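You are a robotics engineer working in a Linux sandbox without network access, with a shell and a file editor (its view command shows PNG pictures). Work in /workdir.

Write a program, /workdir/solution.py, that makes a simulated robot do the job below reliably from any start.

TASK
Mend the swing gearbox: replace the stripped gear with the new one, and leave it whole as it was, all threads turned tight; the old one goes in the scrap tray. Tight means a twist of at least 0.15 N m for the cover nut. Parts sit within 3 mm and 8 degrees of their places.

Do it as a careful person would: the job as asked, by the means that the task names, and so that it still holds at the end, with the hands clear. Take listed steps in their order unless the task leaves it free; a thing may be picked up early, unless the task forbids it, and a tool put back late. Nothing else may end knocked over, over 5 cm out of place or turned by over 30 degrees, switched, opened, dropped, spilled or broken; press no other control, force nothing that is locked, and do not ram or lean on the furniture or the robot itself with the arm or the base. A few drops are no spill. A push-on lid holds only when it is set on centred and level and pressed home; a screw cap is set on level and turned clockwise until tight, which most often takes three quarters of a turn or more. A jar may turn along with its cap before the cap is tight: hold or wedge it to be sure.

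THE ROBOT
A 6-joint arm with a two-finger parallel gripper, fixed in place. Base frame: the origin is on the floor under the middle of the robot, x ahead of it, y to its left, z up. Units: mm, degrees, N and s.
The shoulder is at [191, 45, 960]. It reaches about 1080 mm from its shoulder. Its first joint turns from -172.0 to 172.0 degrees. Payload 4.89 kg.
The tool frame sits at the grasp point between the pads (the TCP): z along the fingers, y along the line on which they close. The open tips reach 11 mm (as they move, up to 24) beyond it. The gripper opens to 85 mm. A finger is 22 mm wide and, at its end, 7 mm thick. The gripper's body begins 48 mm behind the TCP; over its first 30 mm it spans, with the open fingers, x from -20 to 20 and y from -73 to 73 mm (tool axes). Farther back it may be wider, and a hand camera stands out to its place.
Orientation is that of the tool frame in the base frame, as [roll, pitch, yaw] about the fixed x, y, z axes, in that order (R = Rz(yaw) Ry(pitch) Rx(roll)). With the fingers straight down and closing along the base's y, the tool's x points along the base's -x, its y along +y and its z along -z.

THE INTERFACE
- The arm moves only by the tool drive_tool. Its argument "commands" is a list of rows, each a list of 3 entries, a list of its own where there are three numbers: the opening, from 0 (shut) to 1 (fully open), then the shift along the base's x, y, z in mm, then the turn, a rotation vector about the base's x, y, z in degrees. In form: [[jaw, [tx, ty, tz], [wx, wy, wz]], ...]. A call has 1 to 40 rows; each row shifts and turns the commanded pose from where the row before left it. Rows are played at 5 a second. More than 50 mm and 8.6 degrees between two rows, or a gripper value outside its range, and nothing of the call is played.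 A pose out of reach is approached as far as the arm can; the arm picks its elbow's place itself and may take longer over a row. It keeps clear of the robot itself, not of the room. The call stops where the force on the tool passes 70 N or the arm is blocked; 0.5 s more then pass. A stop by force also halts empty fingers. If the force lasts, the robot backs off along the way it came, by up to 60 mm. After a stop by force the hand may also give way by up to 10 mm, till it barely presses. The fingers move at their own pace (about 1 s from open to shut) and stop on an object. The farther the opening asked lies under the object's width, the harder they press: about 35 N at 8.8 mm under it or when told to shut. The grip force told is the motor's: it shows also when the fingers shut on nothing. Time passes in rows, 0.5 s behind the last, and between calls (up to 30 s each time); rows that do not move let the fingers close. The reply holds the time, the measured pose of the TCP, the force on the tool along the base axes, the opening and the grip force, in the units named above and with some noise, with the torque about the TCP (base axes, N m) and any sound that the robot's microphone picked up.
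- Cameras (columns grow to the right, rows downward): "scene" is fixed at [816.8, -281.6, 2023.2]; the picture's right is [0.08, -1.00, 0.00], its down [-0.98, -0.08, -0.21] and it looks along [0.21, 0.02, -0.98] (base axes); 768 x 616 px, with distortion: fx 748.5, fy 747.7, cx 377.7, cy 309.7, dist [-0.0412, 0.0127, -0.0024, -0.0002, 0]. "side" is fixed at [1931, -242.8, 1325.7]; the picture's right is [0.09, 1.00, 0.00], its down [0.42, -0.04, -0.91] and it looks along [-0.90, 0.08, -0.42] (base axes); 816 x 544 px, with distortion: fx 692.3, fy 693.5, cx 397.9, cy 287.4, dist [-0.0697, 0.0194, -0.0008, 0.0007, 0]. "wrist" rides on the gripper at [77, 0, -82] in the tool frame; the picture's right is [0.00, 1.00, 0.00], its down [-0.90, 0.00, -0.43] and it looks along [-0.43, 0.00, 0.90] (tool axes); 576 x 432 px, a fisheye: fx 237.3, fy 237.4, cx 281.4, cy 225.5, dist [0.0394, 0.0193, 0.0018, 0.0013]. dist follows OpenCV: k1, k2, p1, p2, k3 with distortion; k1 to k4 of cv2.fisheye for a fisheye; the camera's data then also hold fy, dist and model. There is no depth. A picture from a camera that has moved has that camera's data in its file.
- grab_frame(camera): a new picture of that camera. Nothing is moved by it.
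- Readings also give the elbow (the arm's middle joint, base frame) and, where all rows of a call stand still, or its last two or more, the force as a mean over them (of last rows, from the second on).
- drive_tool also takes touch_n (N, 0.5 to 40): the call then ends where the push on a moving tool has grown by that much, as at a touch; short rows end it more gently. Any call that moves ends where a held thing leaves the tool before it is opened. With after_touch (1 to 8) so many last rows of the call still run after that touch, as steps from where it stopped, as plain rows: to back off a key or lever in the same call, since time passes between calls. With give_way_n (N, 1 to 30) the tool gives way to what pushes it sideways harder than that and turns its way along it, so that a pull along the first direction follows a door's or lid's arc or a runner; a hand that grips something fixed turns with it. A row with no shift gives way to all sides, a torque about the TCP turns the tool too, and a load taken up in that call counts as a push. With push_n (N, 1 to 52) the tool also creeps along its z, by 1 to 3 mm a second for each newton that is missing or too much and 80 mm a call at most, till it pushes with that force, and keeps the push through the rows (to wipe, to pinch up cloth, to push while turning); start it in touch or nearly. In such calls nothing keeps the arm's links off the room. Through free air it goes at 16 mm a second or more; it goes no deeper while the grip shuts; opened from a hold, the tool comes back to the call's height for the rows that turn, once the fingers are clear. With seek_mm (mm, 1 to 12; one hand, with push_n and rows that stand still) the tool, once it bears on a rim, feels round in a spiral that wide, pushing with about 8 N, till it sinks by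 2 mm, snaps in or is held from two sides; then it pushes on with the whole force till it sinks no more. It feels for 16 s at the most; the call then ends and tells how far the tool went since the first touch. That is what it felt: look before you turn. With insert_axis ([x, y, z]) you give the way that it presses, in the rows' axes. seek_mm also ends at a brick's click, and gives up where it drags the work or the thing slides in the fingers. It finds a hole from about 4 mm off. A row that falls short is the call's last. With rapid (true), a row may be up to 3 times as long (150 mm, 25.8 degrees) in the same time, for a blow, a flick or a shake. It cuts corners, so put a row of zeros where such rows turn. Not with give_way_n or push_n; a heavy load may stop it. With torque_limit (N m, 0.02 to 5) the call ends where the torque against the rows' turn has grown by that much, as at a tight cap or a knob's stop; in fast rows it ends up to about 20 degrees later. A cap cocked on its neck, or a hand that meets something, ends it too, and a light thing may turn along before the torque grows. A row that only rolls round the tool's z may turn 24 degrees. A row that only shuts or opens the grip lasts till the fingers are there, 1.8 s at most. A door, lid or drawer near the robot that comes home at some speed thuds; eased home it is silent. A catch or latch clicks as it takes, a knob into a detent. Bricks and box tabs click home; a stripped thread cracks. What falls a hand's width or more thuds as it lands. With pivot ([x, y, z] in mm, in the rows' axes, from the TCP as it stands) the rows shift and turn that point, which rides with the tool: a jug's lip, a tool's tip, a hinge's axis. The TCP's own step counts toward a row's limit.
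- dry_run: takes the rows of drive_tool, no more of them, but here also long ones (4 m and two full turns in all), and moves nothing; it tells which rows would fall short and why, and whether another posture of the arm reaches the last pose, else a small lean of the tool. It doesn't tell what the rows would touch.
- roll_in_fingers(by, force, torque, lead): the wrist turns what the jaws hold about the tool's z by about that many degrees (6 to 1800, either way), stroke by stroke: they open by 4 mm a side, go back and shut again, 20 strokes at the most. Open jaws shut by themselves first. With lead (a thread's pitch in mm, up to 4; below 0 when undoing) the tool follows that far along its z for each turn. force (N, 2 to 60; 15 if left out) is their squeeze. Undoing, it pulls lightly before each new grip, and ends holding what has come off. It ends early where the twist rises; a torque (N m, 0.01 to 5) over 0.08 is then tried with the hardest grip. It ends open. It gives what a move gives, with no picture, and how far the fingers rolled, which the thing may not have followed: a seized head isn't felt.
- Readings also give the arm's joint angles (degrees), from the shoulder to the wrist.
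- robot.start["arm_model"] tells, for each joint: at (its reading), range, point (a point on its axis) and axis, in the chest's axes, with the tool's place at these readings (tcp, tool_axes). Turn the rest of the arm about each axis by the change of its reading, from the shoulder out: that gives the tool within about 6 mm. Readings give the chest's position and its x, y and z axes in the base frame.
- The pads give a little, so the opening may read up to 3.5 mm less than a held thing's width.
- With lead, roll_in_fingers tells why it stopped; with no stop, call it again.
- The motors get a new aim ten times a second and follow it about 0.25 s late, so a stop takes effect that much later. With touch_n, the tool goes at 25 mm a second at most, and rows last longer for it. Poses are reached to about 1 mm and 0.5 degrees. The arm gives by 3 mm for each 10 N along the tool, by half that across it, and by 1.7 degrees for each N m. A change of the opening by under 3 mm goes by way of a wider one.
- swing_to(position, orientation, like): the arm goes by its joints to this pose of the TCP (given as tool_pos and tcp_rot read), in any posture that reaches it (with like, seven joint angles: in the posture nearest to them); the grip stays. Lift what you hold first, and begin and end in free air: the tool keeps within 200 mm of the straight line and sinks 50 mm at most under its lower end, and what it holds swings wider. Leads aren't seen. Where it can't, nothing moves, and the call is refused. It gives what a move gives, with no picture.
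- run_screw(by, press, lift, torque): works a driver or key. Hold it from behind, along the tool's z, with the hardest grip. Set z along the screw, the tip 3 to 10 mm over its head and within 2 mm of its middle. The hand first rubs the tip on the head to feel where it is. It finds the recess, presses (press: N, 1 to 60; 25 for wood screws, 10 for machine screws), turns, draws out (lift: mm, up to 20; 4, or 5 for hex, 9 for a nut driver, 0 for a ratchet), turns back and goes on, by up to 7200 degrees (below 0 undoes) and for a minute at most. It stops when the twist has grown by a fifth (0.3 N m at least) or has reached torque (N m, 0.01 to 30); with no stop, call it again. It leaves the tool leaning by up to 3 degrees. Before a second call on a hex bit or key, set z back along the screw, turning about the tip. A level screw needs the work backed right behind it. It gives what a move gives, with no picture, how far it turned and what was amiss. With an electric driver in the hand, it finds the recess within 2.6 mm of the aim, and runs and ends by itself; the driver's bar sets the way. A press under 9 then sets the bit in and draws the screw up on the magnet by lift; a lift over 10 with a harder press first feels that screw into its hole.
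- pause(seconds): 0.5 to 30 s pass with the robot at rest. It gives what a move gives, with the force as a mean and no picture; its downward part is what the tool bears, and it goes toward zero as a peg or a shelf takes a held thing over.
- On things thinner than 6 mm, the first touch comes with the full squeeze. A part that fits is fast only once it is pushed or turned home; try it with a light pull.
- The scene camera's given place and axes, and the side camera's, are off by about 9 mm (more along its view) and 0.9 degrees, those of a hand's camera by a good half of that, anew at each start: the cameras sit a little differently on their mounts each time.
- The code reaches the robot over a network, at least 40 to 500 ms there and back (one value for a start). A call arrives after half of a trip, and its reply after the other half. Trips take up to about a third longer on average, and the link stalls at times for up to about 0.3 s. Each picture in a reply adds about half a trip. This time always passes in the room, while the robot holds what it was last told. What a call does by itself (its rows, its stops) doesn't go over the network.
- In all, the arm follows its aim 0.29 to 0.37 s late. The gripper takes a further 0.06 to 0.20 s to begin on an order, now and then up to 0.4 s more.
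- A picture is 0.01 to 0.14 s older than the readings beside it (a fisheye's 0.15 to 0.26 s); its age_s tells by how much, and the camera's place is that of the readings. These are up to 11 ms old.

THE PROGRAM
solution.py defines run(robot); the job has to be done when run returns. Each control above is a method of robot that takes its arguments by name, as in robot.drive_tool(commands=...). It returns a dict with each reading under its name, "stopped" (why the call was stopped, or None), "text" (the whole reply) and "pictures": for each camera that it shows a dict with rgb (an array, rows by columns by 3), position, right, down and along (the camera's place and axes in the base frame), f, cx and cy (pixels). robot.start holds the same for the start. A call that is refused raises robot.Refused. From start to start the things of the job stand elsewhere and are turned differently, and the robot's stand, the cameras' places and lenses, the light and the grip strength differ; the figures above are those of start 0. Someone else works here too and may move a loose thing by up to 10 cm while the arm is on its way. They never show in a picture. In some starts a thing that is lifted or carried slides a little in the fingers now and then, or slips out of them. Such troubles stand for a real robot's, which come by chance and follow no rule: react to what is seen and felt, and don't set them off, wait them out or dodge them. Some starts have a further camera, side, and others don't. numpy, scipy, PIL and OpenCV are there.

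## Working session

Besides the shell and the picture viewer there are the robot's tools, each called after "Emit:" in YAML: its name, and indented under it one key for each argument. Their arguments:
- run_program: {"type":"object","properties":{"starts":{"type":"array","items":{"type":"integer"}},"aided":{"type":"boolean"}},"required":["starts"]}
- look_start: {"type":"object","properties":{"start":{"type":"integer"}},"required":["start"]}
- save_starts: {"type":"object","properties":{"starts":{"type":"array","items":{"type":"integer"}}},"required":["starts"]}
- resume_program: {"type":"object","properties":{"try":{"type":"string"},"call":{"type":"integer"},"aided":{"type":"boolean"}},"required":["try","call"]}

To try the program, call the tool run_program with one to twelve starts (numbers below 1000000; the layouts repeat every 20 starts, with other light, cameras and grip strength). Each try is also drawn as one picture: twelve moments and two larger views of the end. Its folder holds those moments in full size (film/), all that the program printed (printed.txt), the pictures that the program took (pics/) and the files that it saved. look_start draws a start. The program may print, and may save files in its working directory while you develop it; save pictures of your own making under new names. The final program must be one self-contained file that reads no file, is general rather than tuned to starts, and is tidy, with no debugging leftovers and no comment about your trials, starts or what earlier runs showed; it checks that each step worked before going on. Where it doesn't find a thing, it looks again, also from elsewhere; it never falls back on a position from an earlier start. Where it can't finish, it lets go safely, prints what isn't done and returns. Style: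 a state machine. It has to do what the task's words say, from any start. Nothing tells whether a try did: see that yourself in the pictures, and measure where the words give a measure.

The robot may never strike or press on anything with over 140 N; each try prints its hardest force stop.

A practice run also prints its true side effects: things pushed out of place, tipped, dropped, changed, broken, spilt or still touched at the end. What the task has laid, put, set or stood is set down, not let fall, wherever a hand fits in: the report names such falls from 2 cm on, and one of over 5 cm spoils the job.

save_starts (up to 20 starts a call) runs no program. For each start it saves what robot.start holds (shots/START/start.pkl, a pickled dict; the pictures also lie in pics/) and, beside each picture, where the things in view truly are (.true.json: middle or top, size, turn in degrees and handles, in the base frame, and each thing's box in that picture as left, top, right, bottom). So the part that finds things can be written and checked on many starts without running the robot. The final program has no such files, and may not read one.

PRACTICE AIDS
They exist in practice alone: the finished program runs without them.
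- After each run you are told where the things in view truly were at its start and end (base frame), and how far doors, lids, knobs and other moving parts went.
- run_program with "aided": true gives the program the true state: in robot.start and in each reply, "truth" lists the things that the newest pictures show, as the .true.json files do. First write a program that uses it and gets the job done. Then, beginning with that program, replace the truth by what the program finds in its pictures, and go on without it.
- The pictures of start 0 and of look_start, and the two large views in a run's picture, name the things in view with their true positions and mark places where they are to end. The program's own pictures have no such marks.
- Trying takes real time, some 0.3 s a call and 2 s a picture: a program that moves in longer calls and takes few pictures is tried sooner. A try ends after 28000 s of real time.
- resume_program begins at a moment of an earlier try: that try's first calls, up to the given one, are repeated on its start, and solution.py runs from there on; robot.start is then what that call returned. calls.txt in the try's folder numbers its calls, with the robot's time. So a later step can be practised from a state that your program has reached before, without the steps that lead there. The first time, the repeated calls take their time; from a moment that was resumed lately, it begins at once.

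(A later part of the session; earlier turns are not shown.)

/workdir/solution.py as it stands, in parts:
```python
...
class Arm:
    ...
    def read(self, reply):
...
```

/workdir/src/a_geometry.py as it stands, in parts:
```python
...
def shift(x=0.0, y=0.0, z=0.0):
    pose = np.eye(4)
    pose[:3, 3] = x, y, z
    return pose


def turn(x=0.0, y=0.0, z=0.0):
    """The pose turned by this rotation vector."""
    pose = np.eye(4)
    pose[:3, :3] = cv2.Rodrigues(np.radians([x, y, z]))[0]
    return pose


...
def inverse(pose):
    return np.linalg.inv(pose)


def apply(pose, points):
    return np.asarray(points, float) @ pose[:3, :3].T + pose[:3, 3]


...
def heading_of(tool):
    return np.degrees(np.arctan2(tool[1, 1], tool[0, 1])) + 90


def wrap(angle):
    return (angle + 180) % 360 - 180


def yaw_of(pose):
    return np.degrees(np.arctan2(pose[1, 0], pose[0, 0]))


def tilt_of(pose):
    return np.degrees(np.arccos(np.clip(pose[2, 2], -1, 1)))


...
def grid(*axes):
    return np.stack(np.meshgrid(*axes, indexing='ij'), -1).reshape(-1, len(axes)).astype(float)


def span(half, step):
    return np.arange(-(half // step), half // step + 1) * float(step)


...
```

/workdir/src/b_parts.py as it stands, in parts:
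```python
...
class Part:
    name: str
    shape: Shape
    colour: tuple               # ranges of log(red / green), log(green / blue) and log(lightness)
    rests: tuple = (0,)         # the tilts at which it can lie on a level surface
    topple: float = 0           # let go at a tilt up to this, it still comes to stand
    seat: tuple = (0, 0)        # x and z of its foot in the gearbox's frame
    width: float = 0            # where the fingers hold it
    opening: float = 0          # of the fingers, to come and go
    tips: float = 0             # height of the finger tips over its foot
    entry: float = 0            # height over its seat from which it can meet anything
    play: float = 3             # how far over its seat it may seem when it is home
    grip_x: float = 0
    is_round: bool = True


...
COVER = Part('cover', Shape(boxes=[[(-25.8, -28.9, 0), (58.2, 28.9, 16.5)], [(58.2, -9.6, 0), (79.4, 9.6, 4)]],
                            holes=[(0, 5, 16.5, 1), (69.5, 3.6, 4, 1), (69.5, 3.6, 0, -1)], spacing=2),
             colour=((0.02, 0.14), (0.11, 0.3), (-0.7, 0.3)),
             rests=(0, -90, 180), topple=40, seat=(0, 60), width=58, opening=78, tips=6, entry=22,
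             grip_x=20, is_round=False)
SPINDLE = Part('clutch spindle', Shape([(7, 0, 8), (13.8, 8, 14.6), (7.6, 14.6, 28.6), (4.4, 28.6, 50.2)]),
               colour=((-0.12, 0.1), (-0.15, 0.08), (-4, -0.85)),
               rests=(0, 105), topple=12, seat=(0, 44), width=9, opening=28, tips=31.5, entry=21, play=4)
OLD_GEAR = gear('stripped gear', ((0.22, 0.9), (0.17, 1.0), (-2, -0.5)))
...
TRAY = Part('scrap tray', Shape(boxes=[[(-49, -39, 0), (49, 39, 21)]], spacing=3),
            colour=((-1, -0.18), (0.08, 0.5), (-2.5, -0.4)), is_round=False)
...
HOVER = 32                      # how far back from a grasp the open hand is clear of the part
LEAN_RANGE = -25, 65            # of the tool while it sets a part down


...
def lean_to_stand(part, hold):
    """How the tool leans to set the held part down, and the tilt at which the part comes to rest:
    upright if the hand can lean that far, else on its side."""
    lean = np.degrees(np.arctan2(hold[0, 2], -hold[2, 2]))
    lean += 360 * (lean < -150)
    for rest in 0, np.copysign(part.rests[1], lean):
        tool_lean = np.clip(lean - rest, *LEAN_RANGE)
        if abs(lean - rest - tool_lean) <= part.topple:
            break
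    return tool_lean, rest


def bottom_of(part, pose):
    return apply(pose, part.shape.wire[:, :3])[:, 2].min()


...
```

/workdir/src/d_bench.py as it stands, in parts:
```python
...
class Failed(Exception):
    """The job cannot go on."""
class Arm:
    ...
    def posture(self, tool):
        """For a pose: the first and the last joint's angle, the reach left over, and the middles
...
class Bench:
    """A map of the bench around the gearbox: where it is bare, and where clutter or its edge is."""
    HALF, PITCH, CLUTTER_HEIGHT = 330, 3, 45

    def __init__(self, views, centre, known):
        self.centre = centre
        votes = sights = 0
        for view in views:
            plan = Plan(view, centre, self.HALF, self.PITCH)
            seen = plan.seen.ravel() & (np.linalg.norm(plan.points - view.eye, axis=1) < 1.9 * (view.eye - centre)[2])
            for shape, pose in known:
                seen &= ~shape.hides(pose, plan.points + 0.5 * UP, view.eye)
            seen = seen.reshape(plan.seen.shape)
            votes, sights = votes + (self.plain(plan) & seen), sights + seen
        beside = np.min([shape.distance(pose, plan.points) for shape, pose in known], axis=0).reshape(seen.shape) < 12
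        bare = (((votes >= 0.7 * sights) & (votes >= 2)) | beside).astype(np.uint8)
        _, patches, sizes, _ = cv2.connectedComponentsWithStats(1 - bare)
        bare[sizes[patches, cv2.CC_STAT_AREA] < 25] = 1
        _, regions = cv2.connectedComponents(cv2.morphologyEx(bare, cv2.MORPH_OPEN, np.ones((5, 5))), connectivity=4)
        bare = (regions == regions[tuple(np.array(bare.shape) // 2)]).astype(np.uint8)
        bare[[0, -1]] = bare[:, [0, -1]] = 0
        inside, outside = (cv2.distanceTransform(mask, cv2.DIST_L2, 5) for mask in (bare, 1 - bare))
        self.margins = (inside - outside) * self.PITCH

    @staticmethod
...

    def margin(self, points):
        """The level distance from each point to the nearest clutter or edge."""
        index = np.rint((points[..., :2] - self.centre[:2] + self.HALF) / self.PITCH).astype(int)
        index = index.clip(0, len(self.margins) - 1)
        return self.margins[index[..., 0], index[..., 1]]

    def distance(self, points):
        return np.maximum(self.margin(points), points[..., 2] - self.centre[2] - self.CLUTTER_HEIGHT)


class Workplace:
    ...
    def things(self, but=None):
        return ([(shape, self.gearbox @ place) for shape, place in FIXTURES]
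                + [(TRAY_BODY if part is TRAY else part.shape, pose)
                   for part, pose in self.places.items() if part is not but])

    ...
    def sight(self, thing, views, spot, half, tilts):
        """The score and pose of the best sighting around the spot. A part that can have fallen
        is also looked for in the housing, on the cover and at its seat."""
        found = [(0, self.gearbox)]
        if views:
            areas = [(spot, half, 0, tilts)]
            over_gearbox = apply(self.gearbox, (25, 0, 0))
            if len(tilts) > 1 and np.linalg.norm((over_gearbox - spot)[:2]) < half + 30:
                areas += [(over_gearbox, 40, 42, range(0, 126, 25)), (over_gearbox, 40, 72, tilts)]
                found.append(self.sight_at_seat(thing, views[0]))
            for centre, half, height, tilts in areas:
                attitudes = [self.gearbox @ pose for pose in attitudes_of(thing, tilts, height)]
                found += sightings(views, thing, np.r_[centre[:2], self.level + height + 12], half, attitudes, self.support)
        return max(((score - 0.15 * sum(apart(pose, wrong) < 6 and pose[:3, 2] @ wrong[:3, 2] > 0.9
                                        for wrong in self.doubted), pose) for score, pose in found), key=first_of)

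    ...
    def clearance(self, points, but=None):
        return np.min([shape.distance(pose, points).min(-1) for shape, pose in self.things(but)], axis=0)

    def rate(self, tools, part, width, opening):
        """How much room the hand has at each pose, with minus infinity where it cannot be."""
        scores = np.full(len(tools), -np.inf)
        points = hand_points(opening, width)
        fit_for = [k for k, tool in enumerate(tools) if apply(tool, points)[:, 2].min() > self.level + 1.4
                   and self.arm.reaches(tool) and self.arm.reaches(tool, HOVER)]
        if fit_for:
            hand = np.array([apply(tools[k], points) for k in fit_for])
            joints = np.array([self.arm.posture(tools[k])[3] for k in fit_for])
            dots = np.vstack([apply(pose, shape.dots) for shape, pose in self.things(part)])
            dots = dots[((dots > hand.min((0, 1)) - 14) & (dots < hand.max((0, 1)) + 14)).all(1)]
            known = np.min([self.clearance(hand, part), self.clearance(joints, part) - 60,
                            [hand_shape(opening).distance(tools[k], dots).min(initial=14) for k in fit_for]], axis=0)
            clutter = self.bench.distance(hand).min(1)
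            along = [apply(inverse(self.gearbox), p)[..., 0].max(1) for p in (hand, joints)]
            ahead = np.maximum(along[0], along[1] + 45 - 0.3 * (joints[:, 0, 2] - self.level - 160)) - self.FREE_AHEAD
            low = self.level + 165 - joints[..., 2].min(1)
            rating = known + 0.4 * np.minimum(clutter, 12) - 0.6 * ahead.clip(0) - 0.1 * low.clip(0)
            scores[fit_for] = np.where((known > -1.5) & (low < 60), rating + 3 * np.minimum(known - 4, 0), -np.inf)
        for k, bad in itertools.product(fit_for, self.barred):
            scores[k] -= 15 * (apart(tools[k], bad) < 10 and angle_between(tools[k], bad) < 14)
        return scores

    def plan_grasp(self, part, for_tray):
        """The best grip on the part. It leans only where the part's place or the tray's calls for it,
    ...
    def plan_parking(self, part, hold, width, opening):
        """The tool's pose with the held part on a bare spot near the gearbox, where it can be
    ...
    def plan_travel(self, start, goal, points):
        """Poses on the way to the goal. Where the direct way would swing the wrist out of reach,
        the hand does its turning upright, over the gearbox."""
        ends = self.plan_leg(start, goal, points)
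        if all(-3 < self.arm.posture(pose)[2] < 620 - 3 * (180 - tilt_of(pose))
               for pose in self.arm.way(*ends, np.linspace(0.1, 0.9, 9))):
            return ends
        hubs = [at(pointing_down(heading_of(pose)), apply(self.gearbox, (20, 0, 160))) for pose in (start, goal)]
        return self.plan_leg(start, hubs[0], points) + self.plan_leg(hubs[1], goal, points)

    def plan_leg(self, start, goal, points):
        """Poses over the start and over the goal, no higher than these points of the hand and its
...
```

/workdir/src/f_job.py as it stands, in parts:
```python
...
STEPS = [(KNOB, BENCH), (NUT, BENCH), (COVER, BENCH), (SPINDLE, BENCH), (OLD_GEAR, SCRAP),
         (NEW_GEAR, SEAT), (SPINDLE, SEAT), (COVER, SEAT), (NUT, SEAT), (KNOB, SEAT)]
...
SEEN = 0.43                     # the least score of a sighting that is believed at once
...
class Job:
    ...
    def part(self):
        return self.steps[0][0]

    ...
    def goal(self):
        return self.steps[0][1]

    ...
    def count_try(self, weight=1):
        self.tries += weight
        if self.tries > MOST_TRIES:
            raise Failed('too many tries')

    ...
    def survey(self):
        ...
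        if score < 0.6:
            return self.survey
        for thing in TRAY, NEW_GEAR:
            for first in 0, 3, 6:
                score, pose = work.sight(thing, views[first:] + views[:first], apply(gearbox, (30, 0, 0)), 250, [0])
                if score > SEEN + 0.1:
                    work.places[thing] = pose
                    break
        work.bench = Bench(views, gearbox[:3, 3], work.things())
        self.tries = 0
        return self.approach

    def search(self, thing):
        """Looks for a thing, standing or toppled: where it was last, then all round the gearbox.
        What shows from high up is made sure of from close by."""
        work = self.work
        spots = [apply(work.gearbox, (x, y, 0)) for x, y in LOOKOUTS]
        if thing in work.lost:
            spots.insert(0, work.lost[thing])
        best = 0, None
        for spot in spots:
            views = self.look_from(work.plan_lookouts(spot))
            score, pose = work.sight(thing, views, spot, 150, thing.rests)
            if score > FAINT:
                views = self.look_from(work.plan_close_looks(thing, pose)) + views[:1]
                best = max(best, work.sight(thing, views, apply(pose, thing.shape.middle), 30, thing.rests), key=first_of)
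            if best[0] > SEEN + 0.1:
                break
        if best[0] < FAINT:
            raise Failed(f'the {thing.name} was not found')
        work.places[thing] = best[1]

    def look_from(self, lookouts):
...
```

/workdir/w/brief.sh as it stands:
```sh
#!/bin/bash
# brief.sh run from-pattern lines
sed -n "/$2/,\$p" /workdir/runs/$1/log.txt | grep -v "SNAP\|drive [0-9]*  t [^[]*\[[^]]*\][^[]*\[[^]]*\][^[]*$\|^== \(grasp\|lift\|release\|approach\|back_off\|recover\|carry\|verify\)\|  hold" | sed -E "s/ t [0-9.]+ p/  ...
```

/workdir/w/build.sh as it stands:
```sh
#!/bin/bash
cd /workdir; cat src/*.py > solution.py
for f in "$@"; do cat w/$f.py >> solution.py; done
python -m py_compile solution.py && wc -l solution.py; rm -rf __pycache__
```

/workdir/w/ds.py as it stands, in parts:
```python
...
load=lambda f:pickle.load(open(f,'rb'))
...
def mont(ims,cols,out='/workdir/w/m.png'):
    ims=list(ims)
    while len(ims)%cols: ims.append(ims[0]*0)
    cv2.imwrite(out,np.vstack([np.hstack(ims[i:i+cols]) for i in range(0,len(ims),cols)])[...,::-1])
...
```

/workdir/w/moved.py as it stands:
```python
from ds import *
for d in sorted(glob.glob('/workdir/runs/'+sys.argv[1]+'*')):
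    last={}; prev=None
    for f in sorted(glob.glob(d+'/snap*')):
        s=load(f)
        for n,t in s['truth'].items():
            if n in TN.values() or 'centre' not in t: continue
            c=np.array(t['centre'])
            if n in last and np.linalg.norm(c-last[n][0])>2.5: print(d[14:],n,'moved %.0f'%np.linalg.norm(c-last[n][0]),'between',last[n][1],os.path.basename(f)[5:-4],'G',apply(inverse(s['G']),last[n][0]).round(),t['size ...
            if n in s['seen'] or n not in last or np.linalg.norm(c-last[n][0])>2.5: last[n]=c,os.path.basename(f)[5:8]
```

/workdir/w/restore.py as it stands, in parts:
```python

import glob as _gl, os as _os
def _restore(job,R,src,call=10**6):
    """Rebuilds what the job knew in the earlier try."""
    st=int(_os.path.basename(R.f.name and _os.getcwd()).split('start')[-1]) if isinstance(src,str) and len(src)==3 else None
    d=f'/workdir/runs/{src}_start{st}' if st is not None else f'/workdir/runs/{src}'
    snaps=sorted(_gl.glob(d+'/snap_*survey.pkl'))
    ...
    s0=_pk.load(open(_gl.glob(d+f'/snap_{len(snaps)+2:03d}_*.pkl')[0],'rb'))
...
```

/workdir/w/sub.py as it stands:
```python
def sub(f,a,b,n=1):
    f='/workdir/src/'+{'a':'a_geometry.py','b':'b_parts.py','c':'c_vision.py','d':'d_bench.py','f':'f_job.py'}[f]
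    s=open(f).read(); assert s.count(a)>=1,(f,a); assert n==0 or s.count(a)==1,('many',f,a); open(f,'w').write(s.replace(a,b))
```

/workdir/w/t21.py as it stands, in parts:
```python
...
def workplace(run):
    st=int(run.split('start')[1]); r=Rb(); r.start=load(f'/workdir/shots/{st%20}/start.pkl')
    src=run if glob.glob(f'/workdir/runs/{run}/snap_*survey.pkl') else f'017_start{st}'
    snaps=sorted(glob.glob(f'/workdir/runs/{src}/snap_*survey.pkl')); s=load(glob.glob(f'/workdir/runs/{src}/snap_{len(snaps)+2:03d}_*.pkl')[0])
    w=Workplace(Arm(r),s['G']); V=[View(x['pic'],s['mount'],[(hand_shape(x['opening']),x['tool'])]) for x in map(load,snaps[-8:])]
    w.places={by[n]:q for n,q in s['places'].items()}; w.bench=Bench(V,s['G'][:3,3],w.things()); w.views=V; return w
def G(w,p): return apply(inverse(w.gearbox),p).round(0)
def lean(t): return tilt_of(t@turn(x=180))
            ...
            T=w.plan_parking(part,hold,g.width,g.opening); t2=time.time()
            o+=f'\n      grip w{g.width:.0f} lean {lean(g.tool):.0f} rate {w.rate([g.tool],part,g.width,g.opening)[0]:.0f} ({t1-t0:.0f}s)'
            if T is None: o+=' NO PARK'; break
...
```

View /workdir/start0/pics/000_scene.png

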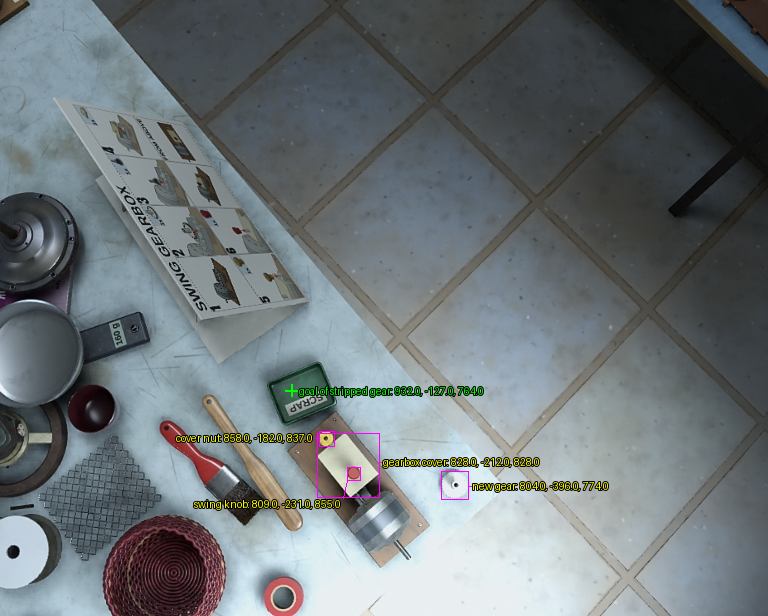

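```bash
cd /workdir/w; cat ds.py | head -50; python - <<'E'
from ds import *
import collections
D=collections.defaultdict(list)
for d in sorted(glob.glob('/workdir/runs/03[0-9]*')+glob.glob('/workdir/runs/017*')):
    fs=sorted(glob.glob(d+'/snap*'))
    if len(fs)<14: continue
    s=load(fs[12])
    if s['G'] is None: continue
    for n,t in s['truth'].items():
        if 'centre' in t: D[n].append(np.r_[apply(inverse(s['G']),t['centre']),t['size']])
for n,v in D.items():
    v=np.array(v); print(f'{n:28s}',len(v),v.min(0)[:3].round(),v.max(0)[:3].round(),v[0,3:].round())
E
```

```text
import sys,glob,pickle,os,time
src=''.join(open(f).read() for f in sorted(glob.glob('/workdir/src/*.py')))
exec(compile(src,'all','exec'))
np.set_printoptions(suppress=True,precision=2,linewidth=220)
load=lambda f:pickle.load(open(f,'rb'))
Mo=load('/workdir/w/mounts2.pkl')
TN={KNOB:'swing knob',NUT:'cover nut',COVER:'gearbox cover',SPINDLE:'clutch spindle',OLD_GEAR:'stripped gear',NEW_GEAR:'new gear',TRAY:'scrap tray'}
SH={KNOB:'knob',NUT:'nut',COVER:'cover',SPINDLE:'spindle',OLD_GEAR:'old',NEW_GEAR:'new'}
def snaps(st,pat): return sorted(glob.glob(f'/workdir/runs/01[34]_start{st}/snap_*{pat}.pkl'))
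def view(f,st):
    d=load(f); T=np.eye(4); T[:3,:3]=d['R']; T[:3,3]=d['p']
    v=View(d['pic'],Mo[st],[(hand_shape(d['opening']),T)]); v.tool=T; v.d=d; return v
def true(d,part,dz=-.8):
    t=d['truth'].get(TN[part])
    if t is None: return None
    T=shift(*t['centre'][:2],t['foot_top_z'][0]+dz)@turn(z=t['yaw'])
    return T@shift(-26.7) if part is COVER else T
def overlay(v,items,centre,h=60,sc=4):
    q0=np.round(v.project(np.array(centre,float))).astype(int)-h
    im=cv2.warpAffine(v.rgb,np.array([[sc,0,-q0[0]*sc],[0,sc,-q0[1]*sc]],float),(2*h*sc,2*h*sc),flags=cv2.INTER_CUBIC)
    for sh,T in items:
        P,_=sh.edges(T,v.eye); P=P[v.sees(P)]
        for q in (v.project(P)-q0)*sc: cv2.circle(im,tuple(np.round(q*4).astype(int)),4,(0,255,0),-1,cv2.LINE_AA,2)
    return im
def mont(ims,cols,out='/workdir/w/m.png'):
    ims=list(ims)
    while len(ims)%cols: ims.append(ims[0]*0)
    cv2.imwrite(out,np.vstack([np.hstack(ims[i:i+cols]) for i in range(0,len(ims),cols)])[...,::-1])
def view2(f):
    d=load(f); v=View(d['pic'],d['mount'],[(hand_shape(d['opening']),d['tool'])]); v.tool=d['tool']; v.d=d; return v
def drops():
    for d in sorted(glob.glob('/workdir/runs/017_*')+glob.glob('/workdir/runs/019_*')+glob.glob('/workdir/runs/02[0-3]_*')):
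        for tag,part in (('knob',KNOB),('nut',NUT),('cover',COVER),('spindle',SPINDLE),('gear',OLD_GEAR),('gearN',NEW_GEAR)):
            fs=sorted(glob.glob(f'{d}/snap_*_drop_{tag}.pkl'))
            if fs: yield d[14:],part,[view2(f) for f in fs]
def plot(curves,title='',lo=-.5,hi=1.1,w=260,h=220):
    im=np.full((h,w,3),255,np.uint8); rng=np.random.default_rng(1)
    for y in (0,.5,1): cv2.line(im,(0,int((hi-y)/(hi-lo)*h)),(w,int((hi-y)/(hi-lo)*h)),(200,200,200))
    cv2.line(im,(w//2,0),(w//2,h),(200,200,200))
    for c in curves:
        p=np.c_[np.linspace(0,w,len(c)),(hi-np.array(c))/(hi-lo)*h]
        cv2.polylines(im,[np.round(p*8).astype(np.int32)],False,tuple(int(x) for x in rng.integers(0,200,3)),1,cv2.LINE_AA,3)
    cv2.putText(im,title,(3,14),0,.45,(0,0,0)); im[:,0]=0; im[0]=0; return imTraceback (most recent call last):
  File "<stdin>", line 10, in <module>
KeyError: 'size'
```

```bash
cd /workdir/w; python - <<'E'
from ds import *
import collections
D=collections.defaultdict(list)
for d in sorted(glob.glob('/workdir/runs/03[0-9]*')+glob.glob('/workdir/runs/017*')):
    fs=sorted(glob.glob(d+'/snap*'))
    if len(fs)<14: continue
    s=load(fs[12])
    if s.get('G') is None: continue
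    for n,t in s['truth'].items():
        if 'centre' in t and 'size' in t: D[n].append(np.r_[apply(inverse(s['G']),t['centre']),t['size']])
for n,v in D.items():
    v=np.array(v); print(f'{n:28s}',len(v),v.min(0)[:3].round(),v.max(0)[:3].round(),v[0,3:].round())
E
```

```text
new gear                     28 [-120. -129.   14.] [152.  46.  15.] [43. 43. 29.]
gearbox cover                28 [26. -1. 68.] [28.  1. 69.] [105.  58.  17.]
cover nut                    28 [69. -1. 77.] [70.  1. 78.] [24. 24. 26.]
swing knob                   28 [-119. -120.   10.] [120. 156.  89.] [20. 20. 23.]
insulating tape              28 [-80. 214.   9.] [-78. 216.  10.] [62. 62. 19.]
wire brush                   28 [121. 119.  20.] [122. 121.  21.] [266.  30.  40.]
scrap tray                   28 [  50. -107.   11.] [179.  16.  12.] [100.  80.  22.]
paint brush                  28 [160. 184.   8.] [162. 186.   9.] [220.  51.  17.]
woven basket                 28 [ 65. 332.  49.] [ 67. 334.  50.] [186. 186.  98.]
steel mesh                   28 [239. 354.   2.] [243. 356.   3.] [145. 170.   4.]
fan canopy                   28 [357. 269.  25.] [359. 272.  26.] [80. 78. 50.]
clutch spindle               28 [-1. -1. 69.] [ 1.  1. 70.] [27. 27. 51.]
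gearbox leaflet              15 [416. -47. 132.] [508. -24. 133.] [420. 193. 265.]
bunch of burnt copper wire   6 [400. 401. 119.] [439. 440. 120.] [36. 36. 17.]
winding wire spool           8 [249. 499.  27.] [252. 501.  28.] [112. 107.  55.]
steel wedge strip            2 [314. 470.   2.] [314. 470.   2.] [40.  6.  3.]
cream fan top cover          13 [-72. 502.  57.] [-70. 504.  58.] [196. 196.  43.]
cream fan stator             11 [-72. 502.  77.] [-70. 504.  78.] [135. 135. 145.]
cream fan bottom cover       11 [-72. 502.  18.] [-70. 504.  19.] [200. 200.  36.]
steel bush                   7 [130. 559.  10.] [133. 560.  11.] [33. 31. 20.]
steel pin                    1 [307. 537.   3.] [307. 537.   3.] [18.  4.  5.]
```

```bash
cd /workdir/w; ls ../runs | tail -24 | tr '\n' ' '; echo; grep -n "" ../runs/039_start77/log.txt | grep -E ":    1(5[0-9]|6[0-4]) " | cut -c1-150; python moved.py 039; W=150 ./brief.sh 039_start60 "DROP cover" 45
```

```text
034_start3 035_start35 036_start27 037_start28 038_start21 038_start40 038_start42 038_start44 038_start45 038_start49 038_start50 038_start51 038_start52 038_start53 038_start54 038_start56 039_start60 039_start61 039_start63 039_start67 039_start68 039_start73 039_start77 039_start78 
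218:    150 drive 6  t 481.5 p [-52.9 147.2  74.1] h -135/65 F [1.5, 0.6, 0.6] op 19.5 j7 -83.4 
219:    151 drive 4  t 483.0 p [-52.8 147.   60.3] h -135/65 F [0.0, 0.0, -0.3] op 19.5 j7 -83.0 
220:    152 SNAP 45
223:    153 drive 22 {'touch_n': 3} t 485.6 p [-52.1 147.6  46.2] h -135/65 F [-0.1, 0.2, -0.8] op 19.5 j7 -82.8 ['stopped in row 9: the force on the 
224:    154 SNAP 46
227:    155 drive 3  t 487.2 p [-53.1 147.4  62. ] h -135/65 F [-0.3, -0.2, 0.0] op 19.5 j7 -82.0 
229:    156 drive 5  t 507.6 p [-54.4 148.2 133.5] h -135/65 F [-0.4, -1.1, 0.0] op 19.5 j7 -82.1 
230:    157 drive 40  t 516.4 p [-59.  -83.  134.1] h 45/65 F [-0.8, 0.2, 0.1] op 19.5 j7 23.4 
231:    158 drive 7  t 518.5 p [-59.  -83.6  60.3] h 45/65 F [1.1, -0.7, 0.4] op 19.5 j7 23.9 
232:    159 SNAP 47
235:    160 drive 24 {'touch_n': 3} t 523.0 p [-59.1 -83.9  25.7] h 45/65 F [0.1, -0.4, 0.2] op 19.5 j7 23.9 ['stopped in row 18: the force on the too
236:    161 SNAP 48
239:    162 drive 1  t 524.5 p [-59.1 -83.8  25.7] h 45/65 F [-0.1, -0.6, 0.3] op 34.4 j7 23.9 
240:    163 drive 7  t 526.6 p [ -79.5 -103.4   39.7] h 45/65 F [-0.2, 1.0, -0.3] op 34.4 j7 22.8 
242:    164 drive 2  t 528.1 p [ -79.3 -103.5   46. ] h 45/65 F [-0.4, 0.6, -0.7] op 40.4 j7 22.8 
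039_start60 woven basket moved 88 between 021 022_approach G [ 67. 333.  50.] [186.0, 186.0, 98.0]
039_start60 woven basket moved 46 between 022 023_approach G [ 95. 417.  50.] [186.0, 186.0, 98.0]
039_start60 steel mesh moved 4 between 022 023_approach G [242. 355.   3.] [145.0, 170.0, 4.0]
039_start63 woven basket moved 6 between 094 095_lift G [ 68. 334.  50.] [186.0, 186.0, 98.0]
039_start73 woven basket moved 7 between 127 128_approach G [ 67. 332.  50.] [186.0, 186.0, 98.0]
039_start73 woven basket moved 21 between 187 188_carry G [ 72. 337.  50.] [186.0, 186.0, 98.0]
039_start77 woven basket moved 18 between 030 031_approach G [ 67. 333.  50.] [186.0, 186.0, 98.0]
039_start77 woven basket moved 3 between 031 032_approach G [ 81. 344.  50.] [186.0, 186.0, 98.0]
039_start77 woven basket moved 33 between 033 034_approach G [ 84. 345.  50.] [186.0, 186.0, 98.0]
039_start77 woven basket moved 6 between 038 039_approach G [ 60. 368.  50.] [186.0, 186.0, 98.0]
039_start77 gearbox leaflet moved 20 between 011 053_approach G [416. -47. 133.] [420.0, 193.0, 265.0]
039_start78 woven basket moved 26 between 050 051_carry G [ 65. 332.  50.] [186.0, 186.0, 98.0]
039_start78 woven basket moved 6 between 051 052_set_down G [ 72. 357.  50.] [186.0, 186.0, 98.0]
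039_start78 woven basket moved 50 between 099 100_approach G [ 72. 364.  50.] [186.0, 186.0, 98.0]
039_start78 woven basket moved 30 between 100 101_approach G [ 93. 410.  51.] [186.0, 186.0, 98.0]
039_start78 steel mesh moved 6 between 100 101_approach G [240. 355.   3.] [145.0, 170.0, 4.0]
039_start78 woven basket moved 45 between 231 232_approach G [105. 437.  50.] [186.0, 186.0, 98.0]
039_start78 steel bush moved 19 between 228 232_approach G [129. 559.  11.] [33.0, 31.0, 20.0]
039_start78 winding wire spool moved 8 between 211 232_approach G [249. 499.  28.] [112.0, 107.0, 55.0]
039_start78 woven basket moved 29 between 232 233_approach G [113. 482.  50.] [186.0, 186.0, 98.0]
039_start78 cream fan top cover moved 4 between 232 233_approach G [-73. 503.  58.] [196.0, 196.0, 43.0]
039_start78 cream fan stator moved 4 between 232 233_approach G [-73. 503.  78.] [135.0, 135.0, 145.0]
039_start78 cream fan bottom cover moved 4 between 232 233_approach G [-73. 503.  19.] [200.0, 200.0, 36.0]
039_start78 steel bush moved 30 between 232 233_approach G [132. 577.  11.] [33.0, 31.0, 20.0]
039_start78 paint brush moved 5 between 294 295_approach G [162. 185.   9.] [220.0, 51.0, 17.0]
039_start78 paint brush moved 4 between 323 324_approach G [163. 180.   9.] [220.0, 51.0, 17.0]
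!! DROP cover natural 0.11
!! The cover slipped.
 sight cover 0.75 [ -29.6 -119.1 16.5] tilt 180.0 err [-0.3 0.5 -0.6] truetilt 180
 sight cover 0.75 [ -29.5 -120.1 16.5] tilt 180.0 err [-0.3 -0.1 -0.6] truetilt 180
 rescue (array([ -12.8, -115.6, 24.8]), 'lean 15', 'in part', array([17.2, -0. , -8.3]), 58.0, (np.float64(65.0), np.float64(90.0)))
 again cover 0.90 [ -29.5 -119.1 16.5] tilt 180.0 err [-0.3 0.6 -0.6] truetilt 180
 239 drive 7 tn6 p [ -12.9 -114.1 24.4] h -165/15 F [-0.1, -0.2, -0.6] op 73.6 
 241 drive 5 tn30 p [ -12.9 -114.5 34.5] h -166/15 F [0.1, -0.1, -0.1] op 58.0 
== set_down cover try 3 cpu 268
 249 drive 22 tn3 p [ -22.2 -115.2 63.6] h 15/65 F [0.2, -0.8, 0.7] op 58.0 ['TOUCH
 sight cover 0.93 [ 54.8 -93.6 16.5] tilt 180.0 err [ 0.4 0.4 -0.6] truetilt 180
 sight cover 0.94 [ 54.9 -93.9 16.5] tilt 180.0 err [ 0.4 0.2 -0.6] truetilt 180
 rescue (array([ 29.8, -100.6, 23.4]), 'lean 34', 'in part', array([26. , 0. , -6.9]), 58.0, (np.float64(55.99999999998039), np.float64(90.0)))
 again cover 0.90 [ 55.4 -93.5 16.5] tilt 180.0 err [ 1. 0.5 -0.6] truetilt 180
 266 drive 7 tn6 p [ 31. -100.1 23.1] h -165/34 F [-0.1, 0.2, -0.6] op 74.7 
 268 drive 5 tn30 p [ 30.4 -100.1 32.9] h -165/34 F [-0.6, -0.9, 0.8] op 58.1 
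== set_down cover try 5 cpu 323
 277 drive 21 tn3 p [ -21.6 -116.2 51.1] h 15/56 F [1.1, 0.3, 1.3] op 58.1 ['TOUCH
 sight cover 0.87 [ 28. -101.1 16.5] tilt 180.0 err [ 0.7 1.4 -2.6] truetilt 178
 sight cover 0.88 [ 28.3 -101.9 16.5] tilt 180.0 err [ 1. 0.6 -2.6] truetilt 178
 rescue (array([ 41.9, -98.5, 23.4]), 'lean 34', 'in part', array([14. , 0. , -6.9]), 58.0, (np.float64(56.000000000054484), np.float64(90.0)))
 again cover 0.82 [ 28.8 -102.4 16.5] tilt 180.0 err [ 1.5 0. -2.6] truetilt 178
 294 drive 7 tn6 p [ 41.5 -98.9 21.5] h -166/34 F [1.1, -0.1, -0.5] op 74.5 
 296 drive 5 tn30 p [ 42.1 -99.3 32.6] h -166/34 F [0.4, -0.1, 0.4] op 58.0 
== set_down cover try 7 cpu 377
 305 drive 21 tn3 p [ -21.6 -115.2 65.5] h 15/56 F [0.5, -0.3, 0.9] op 58.0 ['TOUCH
 sight cover 0.94 [ 65.7 -91.1 16.5] tilt 180.0 err [-0. 0. -0.6] truetilt 180
 sight cover 0.93 [ 65.9 -91.7 16.5] tilt 180.0 err [ 0.1 -0.3 -0.6] truetilt 180
 rescue (array([ 40.7, -98.3, 23.4]), 'lean 34', 'in part', array([26. , 0. , -6.9]), 58.0, (np.float64(55.99999999994452), np.float64(90.0)))
 again cover 0.91 [ 66.6 -90.5 16.5] tilt 180.0 err [ 0.9 0.5 -0.6] truetilt 180
 322 drive 7 tn6 p [ 41.1 -98.5 23.5] h -164/34 F [-0.1, -0.2, -0.5] op 74.2 
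 324 drive 5 tn30 p [ 41. -96.8 33.7] h -164/34 F [0.3, 0.4, -0.6] op 57.9 
== set_down cover try 9 cpu 429
 333 drive 21 tn3 p [ -23.3 -116.1 51.5] h 15/56 F [0.1, -0.3, 1.4] op 57.9 ['TOUCH
 sight cover 0.85 [ 24.2 -101.6 16.5] tilt 180.0 err [ 0.7 0.6 -1.6] truetilt 179
 sight cover 0.90 [ 24.5 -102. 16.5] tilt 180.0 err [ 1. 0.1 -1.6] truetilt 179
 rescue (array([ 39.3, -99. , 24. ]), 'lean 27', 'in part', array([15.1, -0. , -7.5]), 58.0, (np.float64(62.9999999999431), np.float64(90.0)))
 again cover 0.84 [ 24.4 -101.7 16.5] tilt 180.0 err [ 0.9 0.4 -1.6] truetilt 179
 350 drive 7 tn6 p [ 38.3 -98.6 24.9] h -168/27 F [0.0, -0.3, 0.2] op 74.5 
 352 drive 5 tn30 p [ 39.5 -98.4 34.2] h -168/27 F [-0.8, 0.1, -0.1] op 57.9 
== set_down cover try 11 cpu 481
 361 drive 22 tn3 p [ -24.1 -116.7 64.6] h 15/63 F [-0.1, 0.4, 0.3] op 57.9 ['TOUCH
 sight cover 0.92 [ 69.6 -92.8 16.5] tilt 180.0 err [ 0.3 0.9 -0.6] truetilt 180
 sight cover 0.88 [ 69.6 -92.2 16.5] tilt 180.0 err [ 0.3 1.2 -0.6] truetilt 180
 rescue (array([ 44.5, -98.9, 23.4]), 'lean 34', 'in part', array([26. , -0. , -6.9]), 58.0, (np.float64(55.99999999998499), np.float64(90.0)))
```

```bash
cd /workdir/w; python - <<'E'
from sub import sub
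# tall clutter
sub('d','''    HALF, PITCH, CLUTTER_HEIGHT = 330, 3, 45

    def __init__(self, views, centre, known):
        self.centre = centre
''','''    HALF, PITCH = 330, 3
    LOW, TALL = 45, 115         # the clutter's height near the gearbox, and farther back on the bench
    TALL_FROM = 245             # the y in the gearbox's frame at which the tall clutter begins
    OVERHANG = 24               # how far tall things may stand out over their foot

    def __init__(self, views, gearbox, known):
        centre = self.centre = gearbox[:3, 3]
''')
sub('d','''        inside, outside = (cv2.distanceTransform(mask, cv2.DIST_L2, 5) for mask in (bare, 1 - bare))
        self.margins = (inside - outside) * self.PITCH
''','''        near = apply(inverse(gearbox), plan.points)[:, 1].reshape(bare.shape) < self.TALL_FROM
        self.margins = np.stack([cv2.distanceTransform(free, cv2.DIST_L2, 5) - cv2.distanceTransform(1 - free, cv2.DIST_L2, 5)
                                 for free in (bare, bare | near)]) * self.PITCH
''')
sub('d','''    def margin(self, points):
        """The level distance from each point to the nearest clutter or edge."""
        index = np.rint((points[..., :2] - self.centre[:2] + self.HALF) / self.PITCH).astype(int)
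        index = index.clip(0, len(self.margins) - 1)
        return self.margins[index[..., 0], index[..., 1]]

    def distance(self, points):
        return np.maximum(self.margin(points), points[..., 2] - self.centre[2] - self.CLUTTER_HEIGHT)
''','''    def margin(self, points, only_tall=False):
        """The level distance from each point to the nearest clutter or edge."""
        index = np.rint((points[..., :2] - self.centre[:2] + self.HALF) / self.PITCH).astype(int)
        index = index.clip(0, self.margins.shape[1] - 1)
        return self.margins[int(only_tall), index[..., 0], index[..., 1]]

    def distance(self, points):
        return np.maximum(self.margin(points), points[..., 2] - self.centre[2] - self.LOW)

    def distance_to_tall(self, points):
        return np.maximum(self.margin(points, True) - self.OVERHANG, points[..., 2] - self.centre[2] - self.TALL)
''')
sub('d','''        return np.min([shape.distance(pose, points).min(-1) for shape, pose in self.things(but)], axis=0)
''','''        distances = [shape.distance(pose, points) for shape, pose in self.things(but)]
        return np.min(distances + [self.bench.distance_to_tall(points)], axis=0).min(-1)

    def overreach(self, hand, joints):
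        """How far these points of the hand, or the wrist's joints, go beyond the free space ahead."""
        along = [apply(inverse(self.gearbox), points)[..., 0].max(-1) for points in (hand, joints)]
        return np.maximum(along[0], along[1] + 45 - 0.3 * (joints[..., 0, 2] - self.level - 160)) - self.FREE_AHEAD
''')
sub('d','''            along = [apply(inverse(self.gearbox), p)[..., 0].max(1) for p in (hand, joints)]
            ahead = np.maximum(along[0], along[1] + 45 - 0.3 * (joints[:, 0, 2] - self.level - 160)) - self.FREE_AHEAD
            low = self.level + 165 - joints[..., 2].min(1)
            rating = known + 0.4 * np.minimum(clutter, 12) - 0.6 * ahead.clip(0) - 0.1 * low.clip(0)
''','''            low = self.level + 165 - joints[..., 2].min(1)
            rating = known + 0.4 * np.minimum(clutter, 12) - 0.6 * self.overreach(hand, joints).clip(0) - 0.1 * low.clip(0)
''')
sub('d','''        """Poses on the way to the goal. Where the direct way would swing the wrist out of reach,
        the hand does its turning upright, over the gearbox."""
        ends = self.plan_leg(start, goal, points)
        if all(-3 < self.arm.posture(pose)[2] < 620 - 3 * (180 - tilt_of(pose))
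               for pose in self.arm.way(*ends, np.linspace(0.1, 0.9, 9))):
            return ends
''','''        """Poses on the way to the goal. Where the direct way would swing the wrist out of reach or
        towards the leaflet, the hand does its turning upright, over the gearbox."""
        ends = self.plan_leg(start, goal, points)
        way = self.arm.way(*ends, np.linspace(0, 1, 11))
        ahead = [self.overreach(apply(pose, points), self.arm.posture(pose)[3]) for pose in way]
        if max(ahead) < max(ahead[0], ahead[-1], 0) + 8 and all(
                -3 < self.arm.posture(pose)[2] < 620 - 3 * (180 - tilt_of(pose)) for pose in way[1:-1]):
            return ends
''')
sub('d','''        return max(((score - 0.15''','''        if self.bench:
            found = [(score, pose) for score, pose in found if self.bench.margin(pose[:3, 3], True) > 0]
        return max(((score - 0.15''')
sub('f',"Bench(views, gearbox[:3, 3], work.things())","Bench(views, gearbox, work.things())")
sub('f','''            raise Failed(f'the {thing.name} was not found')
''','''            raise Failed(f'the {thing.name} was not found')
        self.count_try(7 * (best[0] < SEEN))
''')
# cover
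sub('b','''    seat: tuple = (0, 0) ''','''    most_lean: float = 65       # of the tool while it sets the part down
    seat: tuple = (0, 0) ''')
sub('b',"rests=(0, -90, 180), topple=40,","rests=(0, -90, 180), topple=73, most_lean=74,")
sub('b','''LEAN_RANGE = -25, 65            # of the tool while it sets a part down
''','')
sub('b',"np.clip(lean - rest, *LEAN_RANGE)","np.clip(lean - rest, -25, part.most_lean)")
E
sed -i "s/Bench(V,s\['G'\]\[:3,3\],/Bench(V,s['G'],/" t21.py restore.py; cat t22.py | head -30; cat pr.py | head -30; grep -n "DROP\|slipped" ../runs/039_start60/log.txt | head; grep -n -A6 "DROP cover" ../runs/039_start60/log.txt | cut -c1-140
```

```text
from ds import *
def hues(v,part,T):
    p=Plan(v,apply(T,part.shape.middle),part.shape.radius+50)
    c=p.cells(part.shape.face(T,v.eye)); ok=p.seen[c]
    if ok.mean()<.5: return None
    h=p.hues[c][ok]; return np.percentile(h,[25,75],axis=0).T.ravel(), p.match(part)[c][ok].mean(), p.judge(part,T)[0]
if __name__=='__main__':
  for f in sorted(glob.glob('/workdir/runs/029_start21/snap*'))[-26:]:
    v=view2(f); T=true(v.d,COVER); r=hues(v,COVER,T)
    if r: print(f[-22:],r[0],'%.2f %.2f'%r[1:], v.d['held'])
  fs=sorted(glob.glob('/workdir/runs/029_start21/snap*verify*'))
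  mont([view2(f).rgb for f in (fs[2],fs[3])],2)
def show(tag,r):
    ex=[l[:150] for l in r['text'].split('\n') if l.split(':')[0] not in ('time','tool_pos','tcp_rot','force','wrist_torque','opening','grasp_force','joint angles','elbow','chest position','chest axes',"joints allow a turn about the tool's z of",'mean force')]
    print(tag,r['time'],r['tool_pos'][2],'j7',r['joint angles'][-1],'T',r['wrist_torque'][2],'op',r['opening'],r['grasp_force'],ex); return r
S=[[0,0,0],[0,0,0]]
40:!! DROP knob natural 0.70
43:!! The knob slipped.
316:!! DROP cover natural 0.11
319:!! The cover slipped.
316:!! DROP cover natural 0.11
317-    225 drive 1  t 858.7 p [ 16.5 -10.8 133.3] h 180/0 F [0.0, -0.8, -0.8] op 85.1 j7 -71.0 
318-    226 drive 6  t 860.9 p [ 16.9 -12.5 182.4] h 180/0 F [0.5, 0.6, -0.1] op 85.1 j7 -71.0 
319-!! The cover slipped.
320-== recover cover try 1 cpu 228
321-    227 drive 1  t 863.4 p [ 16.9 -12.5 182.3] h 180/0 F [-0.7, -0.3, 0.3] op 0.3 j7 -71.0 
322-== approach cover try 1 cpu 228
```

```bash
cd /workdir/w; python - <<'E'
from t21 import *
ims=[]
for run in ('039_start60','039_start77','039_start78','038_start44'):
    w=workplace(run)
    g=grid(span(330,2),span(330,2),[50]); P=apply(w.gearbox,g); n=int(len(g)**.5)
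    im=np.zeros((n,n,3),np.uint8)+255
    im[(w.bench.margin(P)<0).reshape(n,n)]=(150,150,150)
    im[(w.bench.distance_to_tall(P)<0).reshape(n,n)]=(255,150,150)
    im[(w.bench.margin(P,True)<0).reshape(n,n)]=(200,0,0)
    cv2.circle(im,(int((333+330)/2),int((66+330)/2)),46,(0,0,255))
    ims.append(im)
mont(ims,4)
w=workplace('039_start60'); part=COVER
s=load(glob.glob('/workdir/runs/039_start60/snap_*')[0].rsplit('snap_')[0]+sorted(os.listdir('/workdir/runs/039_start60'))[0]) if 0 else None
for x,y,yaw in ((-29.6,-119,15),(54.8,-93.6,15),(28,-101,195),(20,-100,90),(-60,110,40)):
    P=w.gearbox@shift(x,y,16.5)@turn(z=yaw)@turn(y=180); w.places={k:v for k,v in w.places.items() if k in (SPINDLE,OLD_GEAR,TRAY)}; w.places[part]=P
    t0=time.time(); g=w.plan_grasp(part,False); t1=time.time()
    if g is None: print('none'); continue
    hold=inverse(g.tool)@P; del w.places[part]
    T=w.plan_parking(part,hold,g.width,g.opening); t2=time.time()
    o=f'grip w{g.width:.0f} lean {lean(g.tool):.0f} rate {w.rate([g.tool],part,g.width,g.opening)[0]:.0f} ({t1-t0:.0f}s)'
    if T is None: print(o,'NO PARK'); continue
    Q=T@hold; tl,rest=lean_to_stand(part,hold)
    print(o,f' -> at {G(w,apply(Q,part.shape.middle))} tcp {G(w,T[:3,3])} tool lean {tl:.0f} h {wrap(heading_of(T)-yaw_of(w.gearbox)):.0f} part tilt {tilt_of(Q):.0f} rest {rest:.0f} fall {bottom_of(part,Q)-w.level:.1f} rate {w.rate([T],part,g.width,g.opening)[0]:.0f} ({t2-t1:.0f}s)')
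E
```

```text
grip w58 lean 34 rate 8 (0s)  -> at [  16. -104.   53.] tcp [   2. -108.   47.] tool lean 74 h 15 part tilt 72 rest 0 fall 0.0 rate 6 (5s)
grip w58 lean 34 rate 5 (0s)  -> at [  16. -104.   53.] tcp [   2. -108.   47.] tool lean 74 h 15 part tilt 72 rest 0 fall 0.0 rate 6 (5s)
grip w58 lean 34 rate 3 (0s)  -> at [  56. -104.   53.] tcp [  38. -109.   62.] tool lean 74 h 15 part tilt 72 rest 0 fall 0.0 rate 12 (4s)
grip w58 lean 0 rate 19 (0s)  -> at [ -72. -112.   49.] tcp [ -84. -112.   60.] tool lean 74 h -0 part tilt 106 rest 90 fall 0.0 rate 8 (12s)
grip w58 lean 34 rate -20 (1s)  -> at [  56. -104.   53.] tcp [  38. -109.   62.] tool lean 74 h 15 part tilt 72 rest 0 fall 0.0 rate 12 (4s)
```

View /workdir/w/m.png

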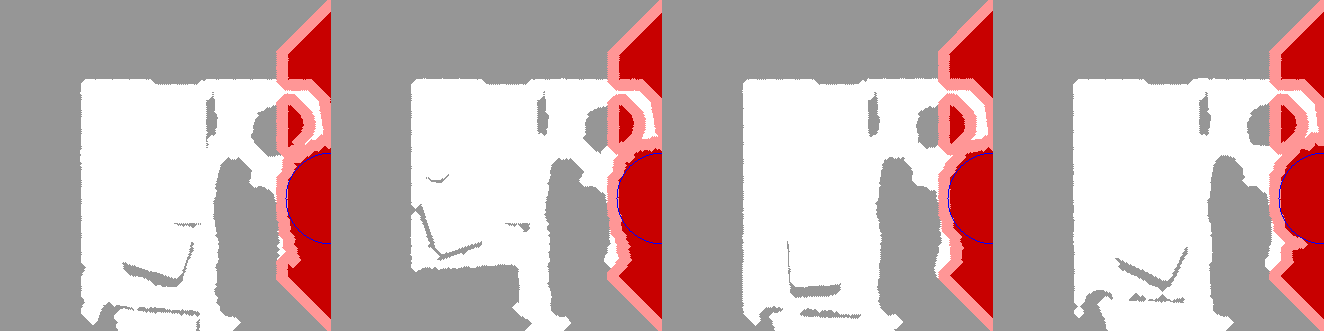

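```bash
cd /workdir/w; cat > probe.py <<'E'

def _dev(job,R):
    s,by=_restore(job,R,'039_start60',227)
    job.steps=STEPS[10-s['left']:][:1]; job.work.places.pop(COVER,None); job.work.lost[COVER]=apply(job.work.gearbox,(16,-12,80))
    job.find_gearbox=job.approach
E
./build.sh harness restore probe
```

```text
1617 solution.py
```

Emit:
resume_program:
  try: "039_start60"
  call: 227
  aided: true

```text
start 60: the program ran to its end; ended at 976 s after 26 calls; force stops 0; side effects: basket was pushed out of place; picture: runs/040_start60/film.png
truly, at the start (base frame, mm): new gear middle [804.0, -396.0, 774.0], turned -167.0 degrees; gearbox cover middle [828.0, -212.0, 828.0], turned 45.0 degrees; cover nut middle [858.0, -182.0, 837.0], turned 45.0 degrees; swing knob middle [809.0, -231.0, 855.0], turned 45.0 degrees; scrap top [932.0, -127.0, 764.0], turned 118.0 degrees; insulating tape middle [601.0, -134.0, 769.0], turned -135.0 degrees; cream fan top cover middle [403.0, 75.0, 817.0], turned -65.0 degrees
truly, at the end (base frame, mm): new gear middle [804.0, -396.0, 774.0], turned -167.0 degrees; clutch spindle middle [809.0, -231.0, 829.0], turned 45.0 degrees; gearbox cover middle [883.0, -316.0, 768.0], turned 45.0 degrees; cover nut middle [975.0, -243.0, 773.0], turned -160.0 degrees; swing knob middle [916.0, -210.0, 769.0], turned 173.0 degrees; stripped gear middle [828.0, -211.0, 818.0], turned 45.0 degrees; scrap top [932.0, -127.0, 764.0], turned 118.0 degrees; scrap tray middle [932.0, -127.0, 771.0], turned 118.0 degrees; wire brush middle [810.0, -60.0, 780.0], turned -138.0 degrees; insulating tape middle [601.0, -134.0, 769.0], turned -135.0 degrees; paint brush middle [792.0, 14.0, 768.0], turned -127.0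 degrees
truly, parts that move: tare key slides from 0 (shut) to 2 (open) mm: -0 at the start, -0 to -0 on the way, -0 at the end; turn counter turns from 0 (shut) to 360 (open) degrees: 0 at the start, 0 to 0 on the way, 0 at the end
The gearbox is mended.
time 975.5 cpu 94 pics 9 calls 26
```

```bash
cd /workdir/w; W=150 ./brief.sh 040_start60 "approach" 30
```

```text
 sight cover 0.99 [ 0. 0. 60.] tilt 0.0 err [-0.4 0.6 -0.6] truetilt 0
 sight cover 0.90 [ 0. 0. 60.] tilt 0.0 err [-0.4 0.6 -0.6] truetilt 0
 again cover 1.00 [ 0. 0. 60.] tilt 0.0 err [-0.4 0.6 -0.6] truetilt 0
 12 drive 7 tn6 p [21.1 0.7 83.9] h 180/0 F [0.5, 0.8, -0.9] op 78.1 
 14 drive 12 tn30 p [ 21. 1. 112.4] h -180/0 F [-0.2, 0.1, 0.1] op 58.1 
== set_down cover try 2 cpu 94
 21 drive 21 tn3 p [ -13.4 -112.4 24.2] h -180/0 F [-0.2, -0.1, 0.1] op 58.1 ['TOUCH
 again cover 1.01 [ -34.3 -112.5 0. ] tilt 0.0 err [-0. 0.6 -0.6] truetilt 0
!! The cover is on the bench.
== finish [] try 0 cpu 94
!! The gearbox is mended.
!! time 975.5 cpu 94 pics 9 calls 26
```

```bash
cd /workdir; w/build.sh; python -m pyflakes solution.py 2>&1 | head; awk 'length>125{print FILENAME": "FNR": "length}' src/*.py; python - <<'E'
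import re,ast
s=open('/workdir/solution.py').read(); t=ast.parse(s)
names=set()
for n in ast.walk(t):
    if isinstance(n,(ast.FunctionDef,ast.ClassDef)): names.add(n.name)
    if isinstance(n,ast.Assign):
        for x in n.targets:
            for y in ast.walk(x):
                if isinstance(y,ast.Name): names.add(y.id)
                if isinstance(y,ast.Attribute): names.add(y.attr)
print([n for n in names if len(re.findall(r'\b'+n+r'\b',s))<2])
E
cat > w/judge.py <<'E'
E
```

```text
1532 solution.py
python3.13: No module named pyflakes
src/d_bench.py: 157: 126
['CC_STAT_AREA', 'dilate']
```

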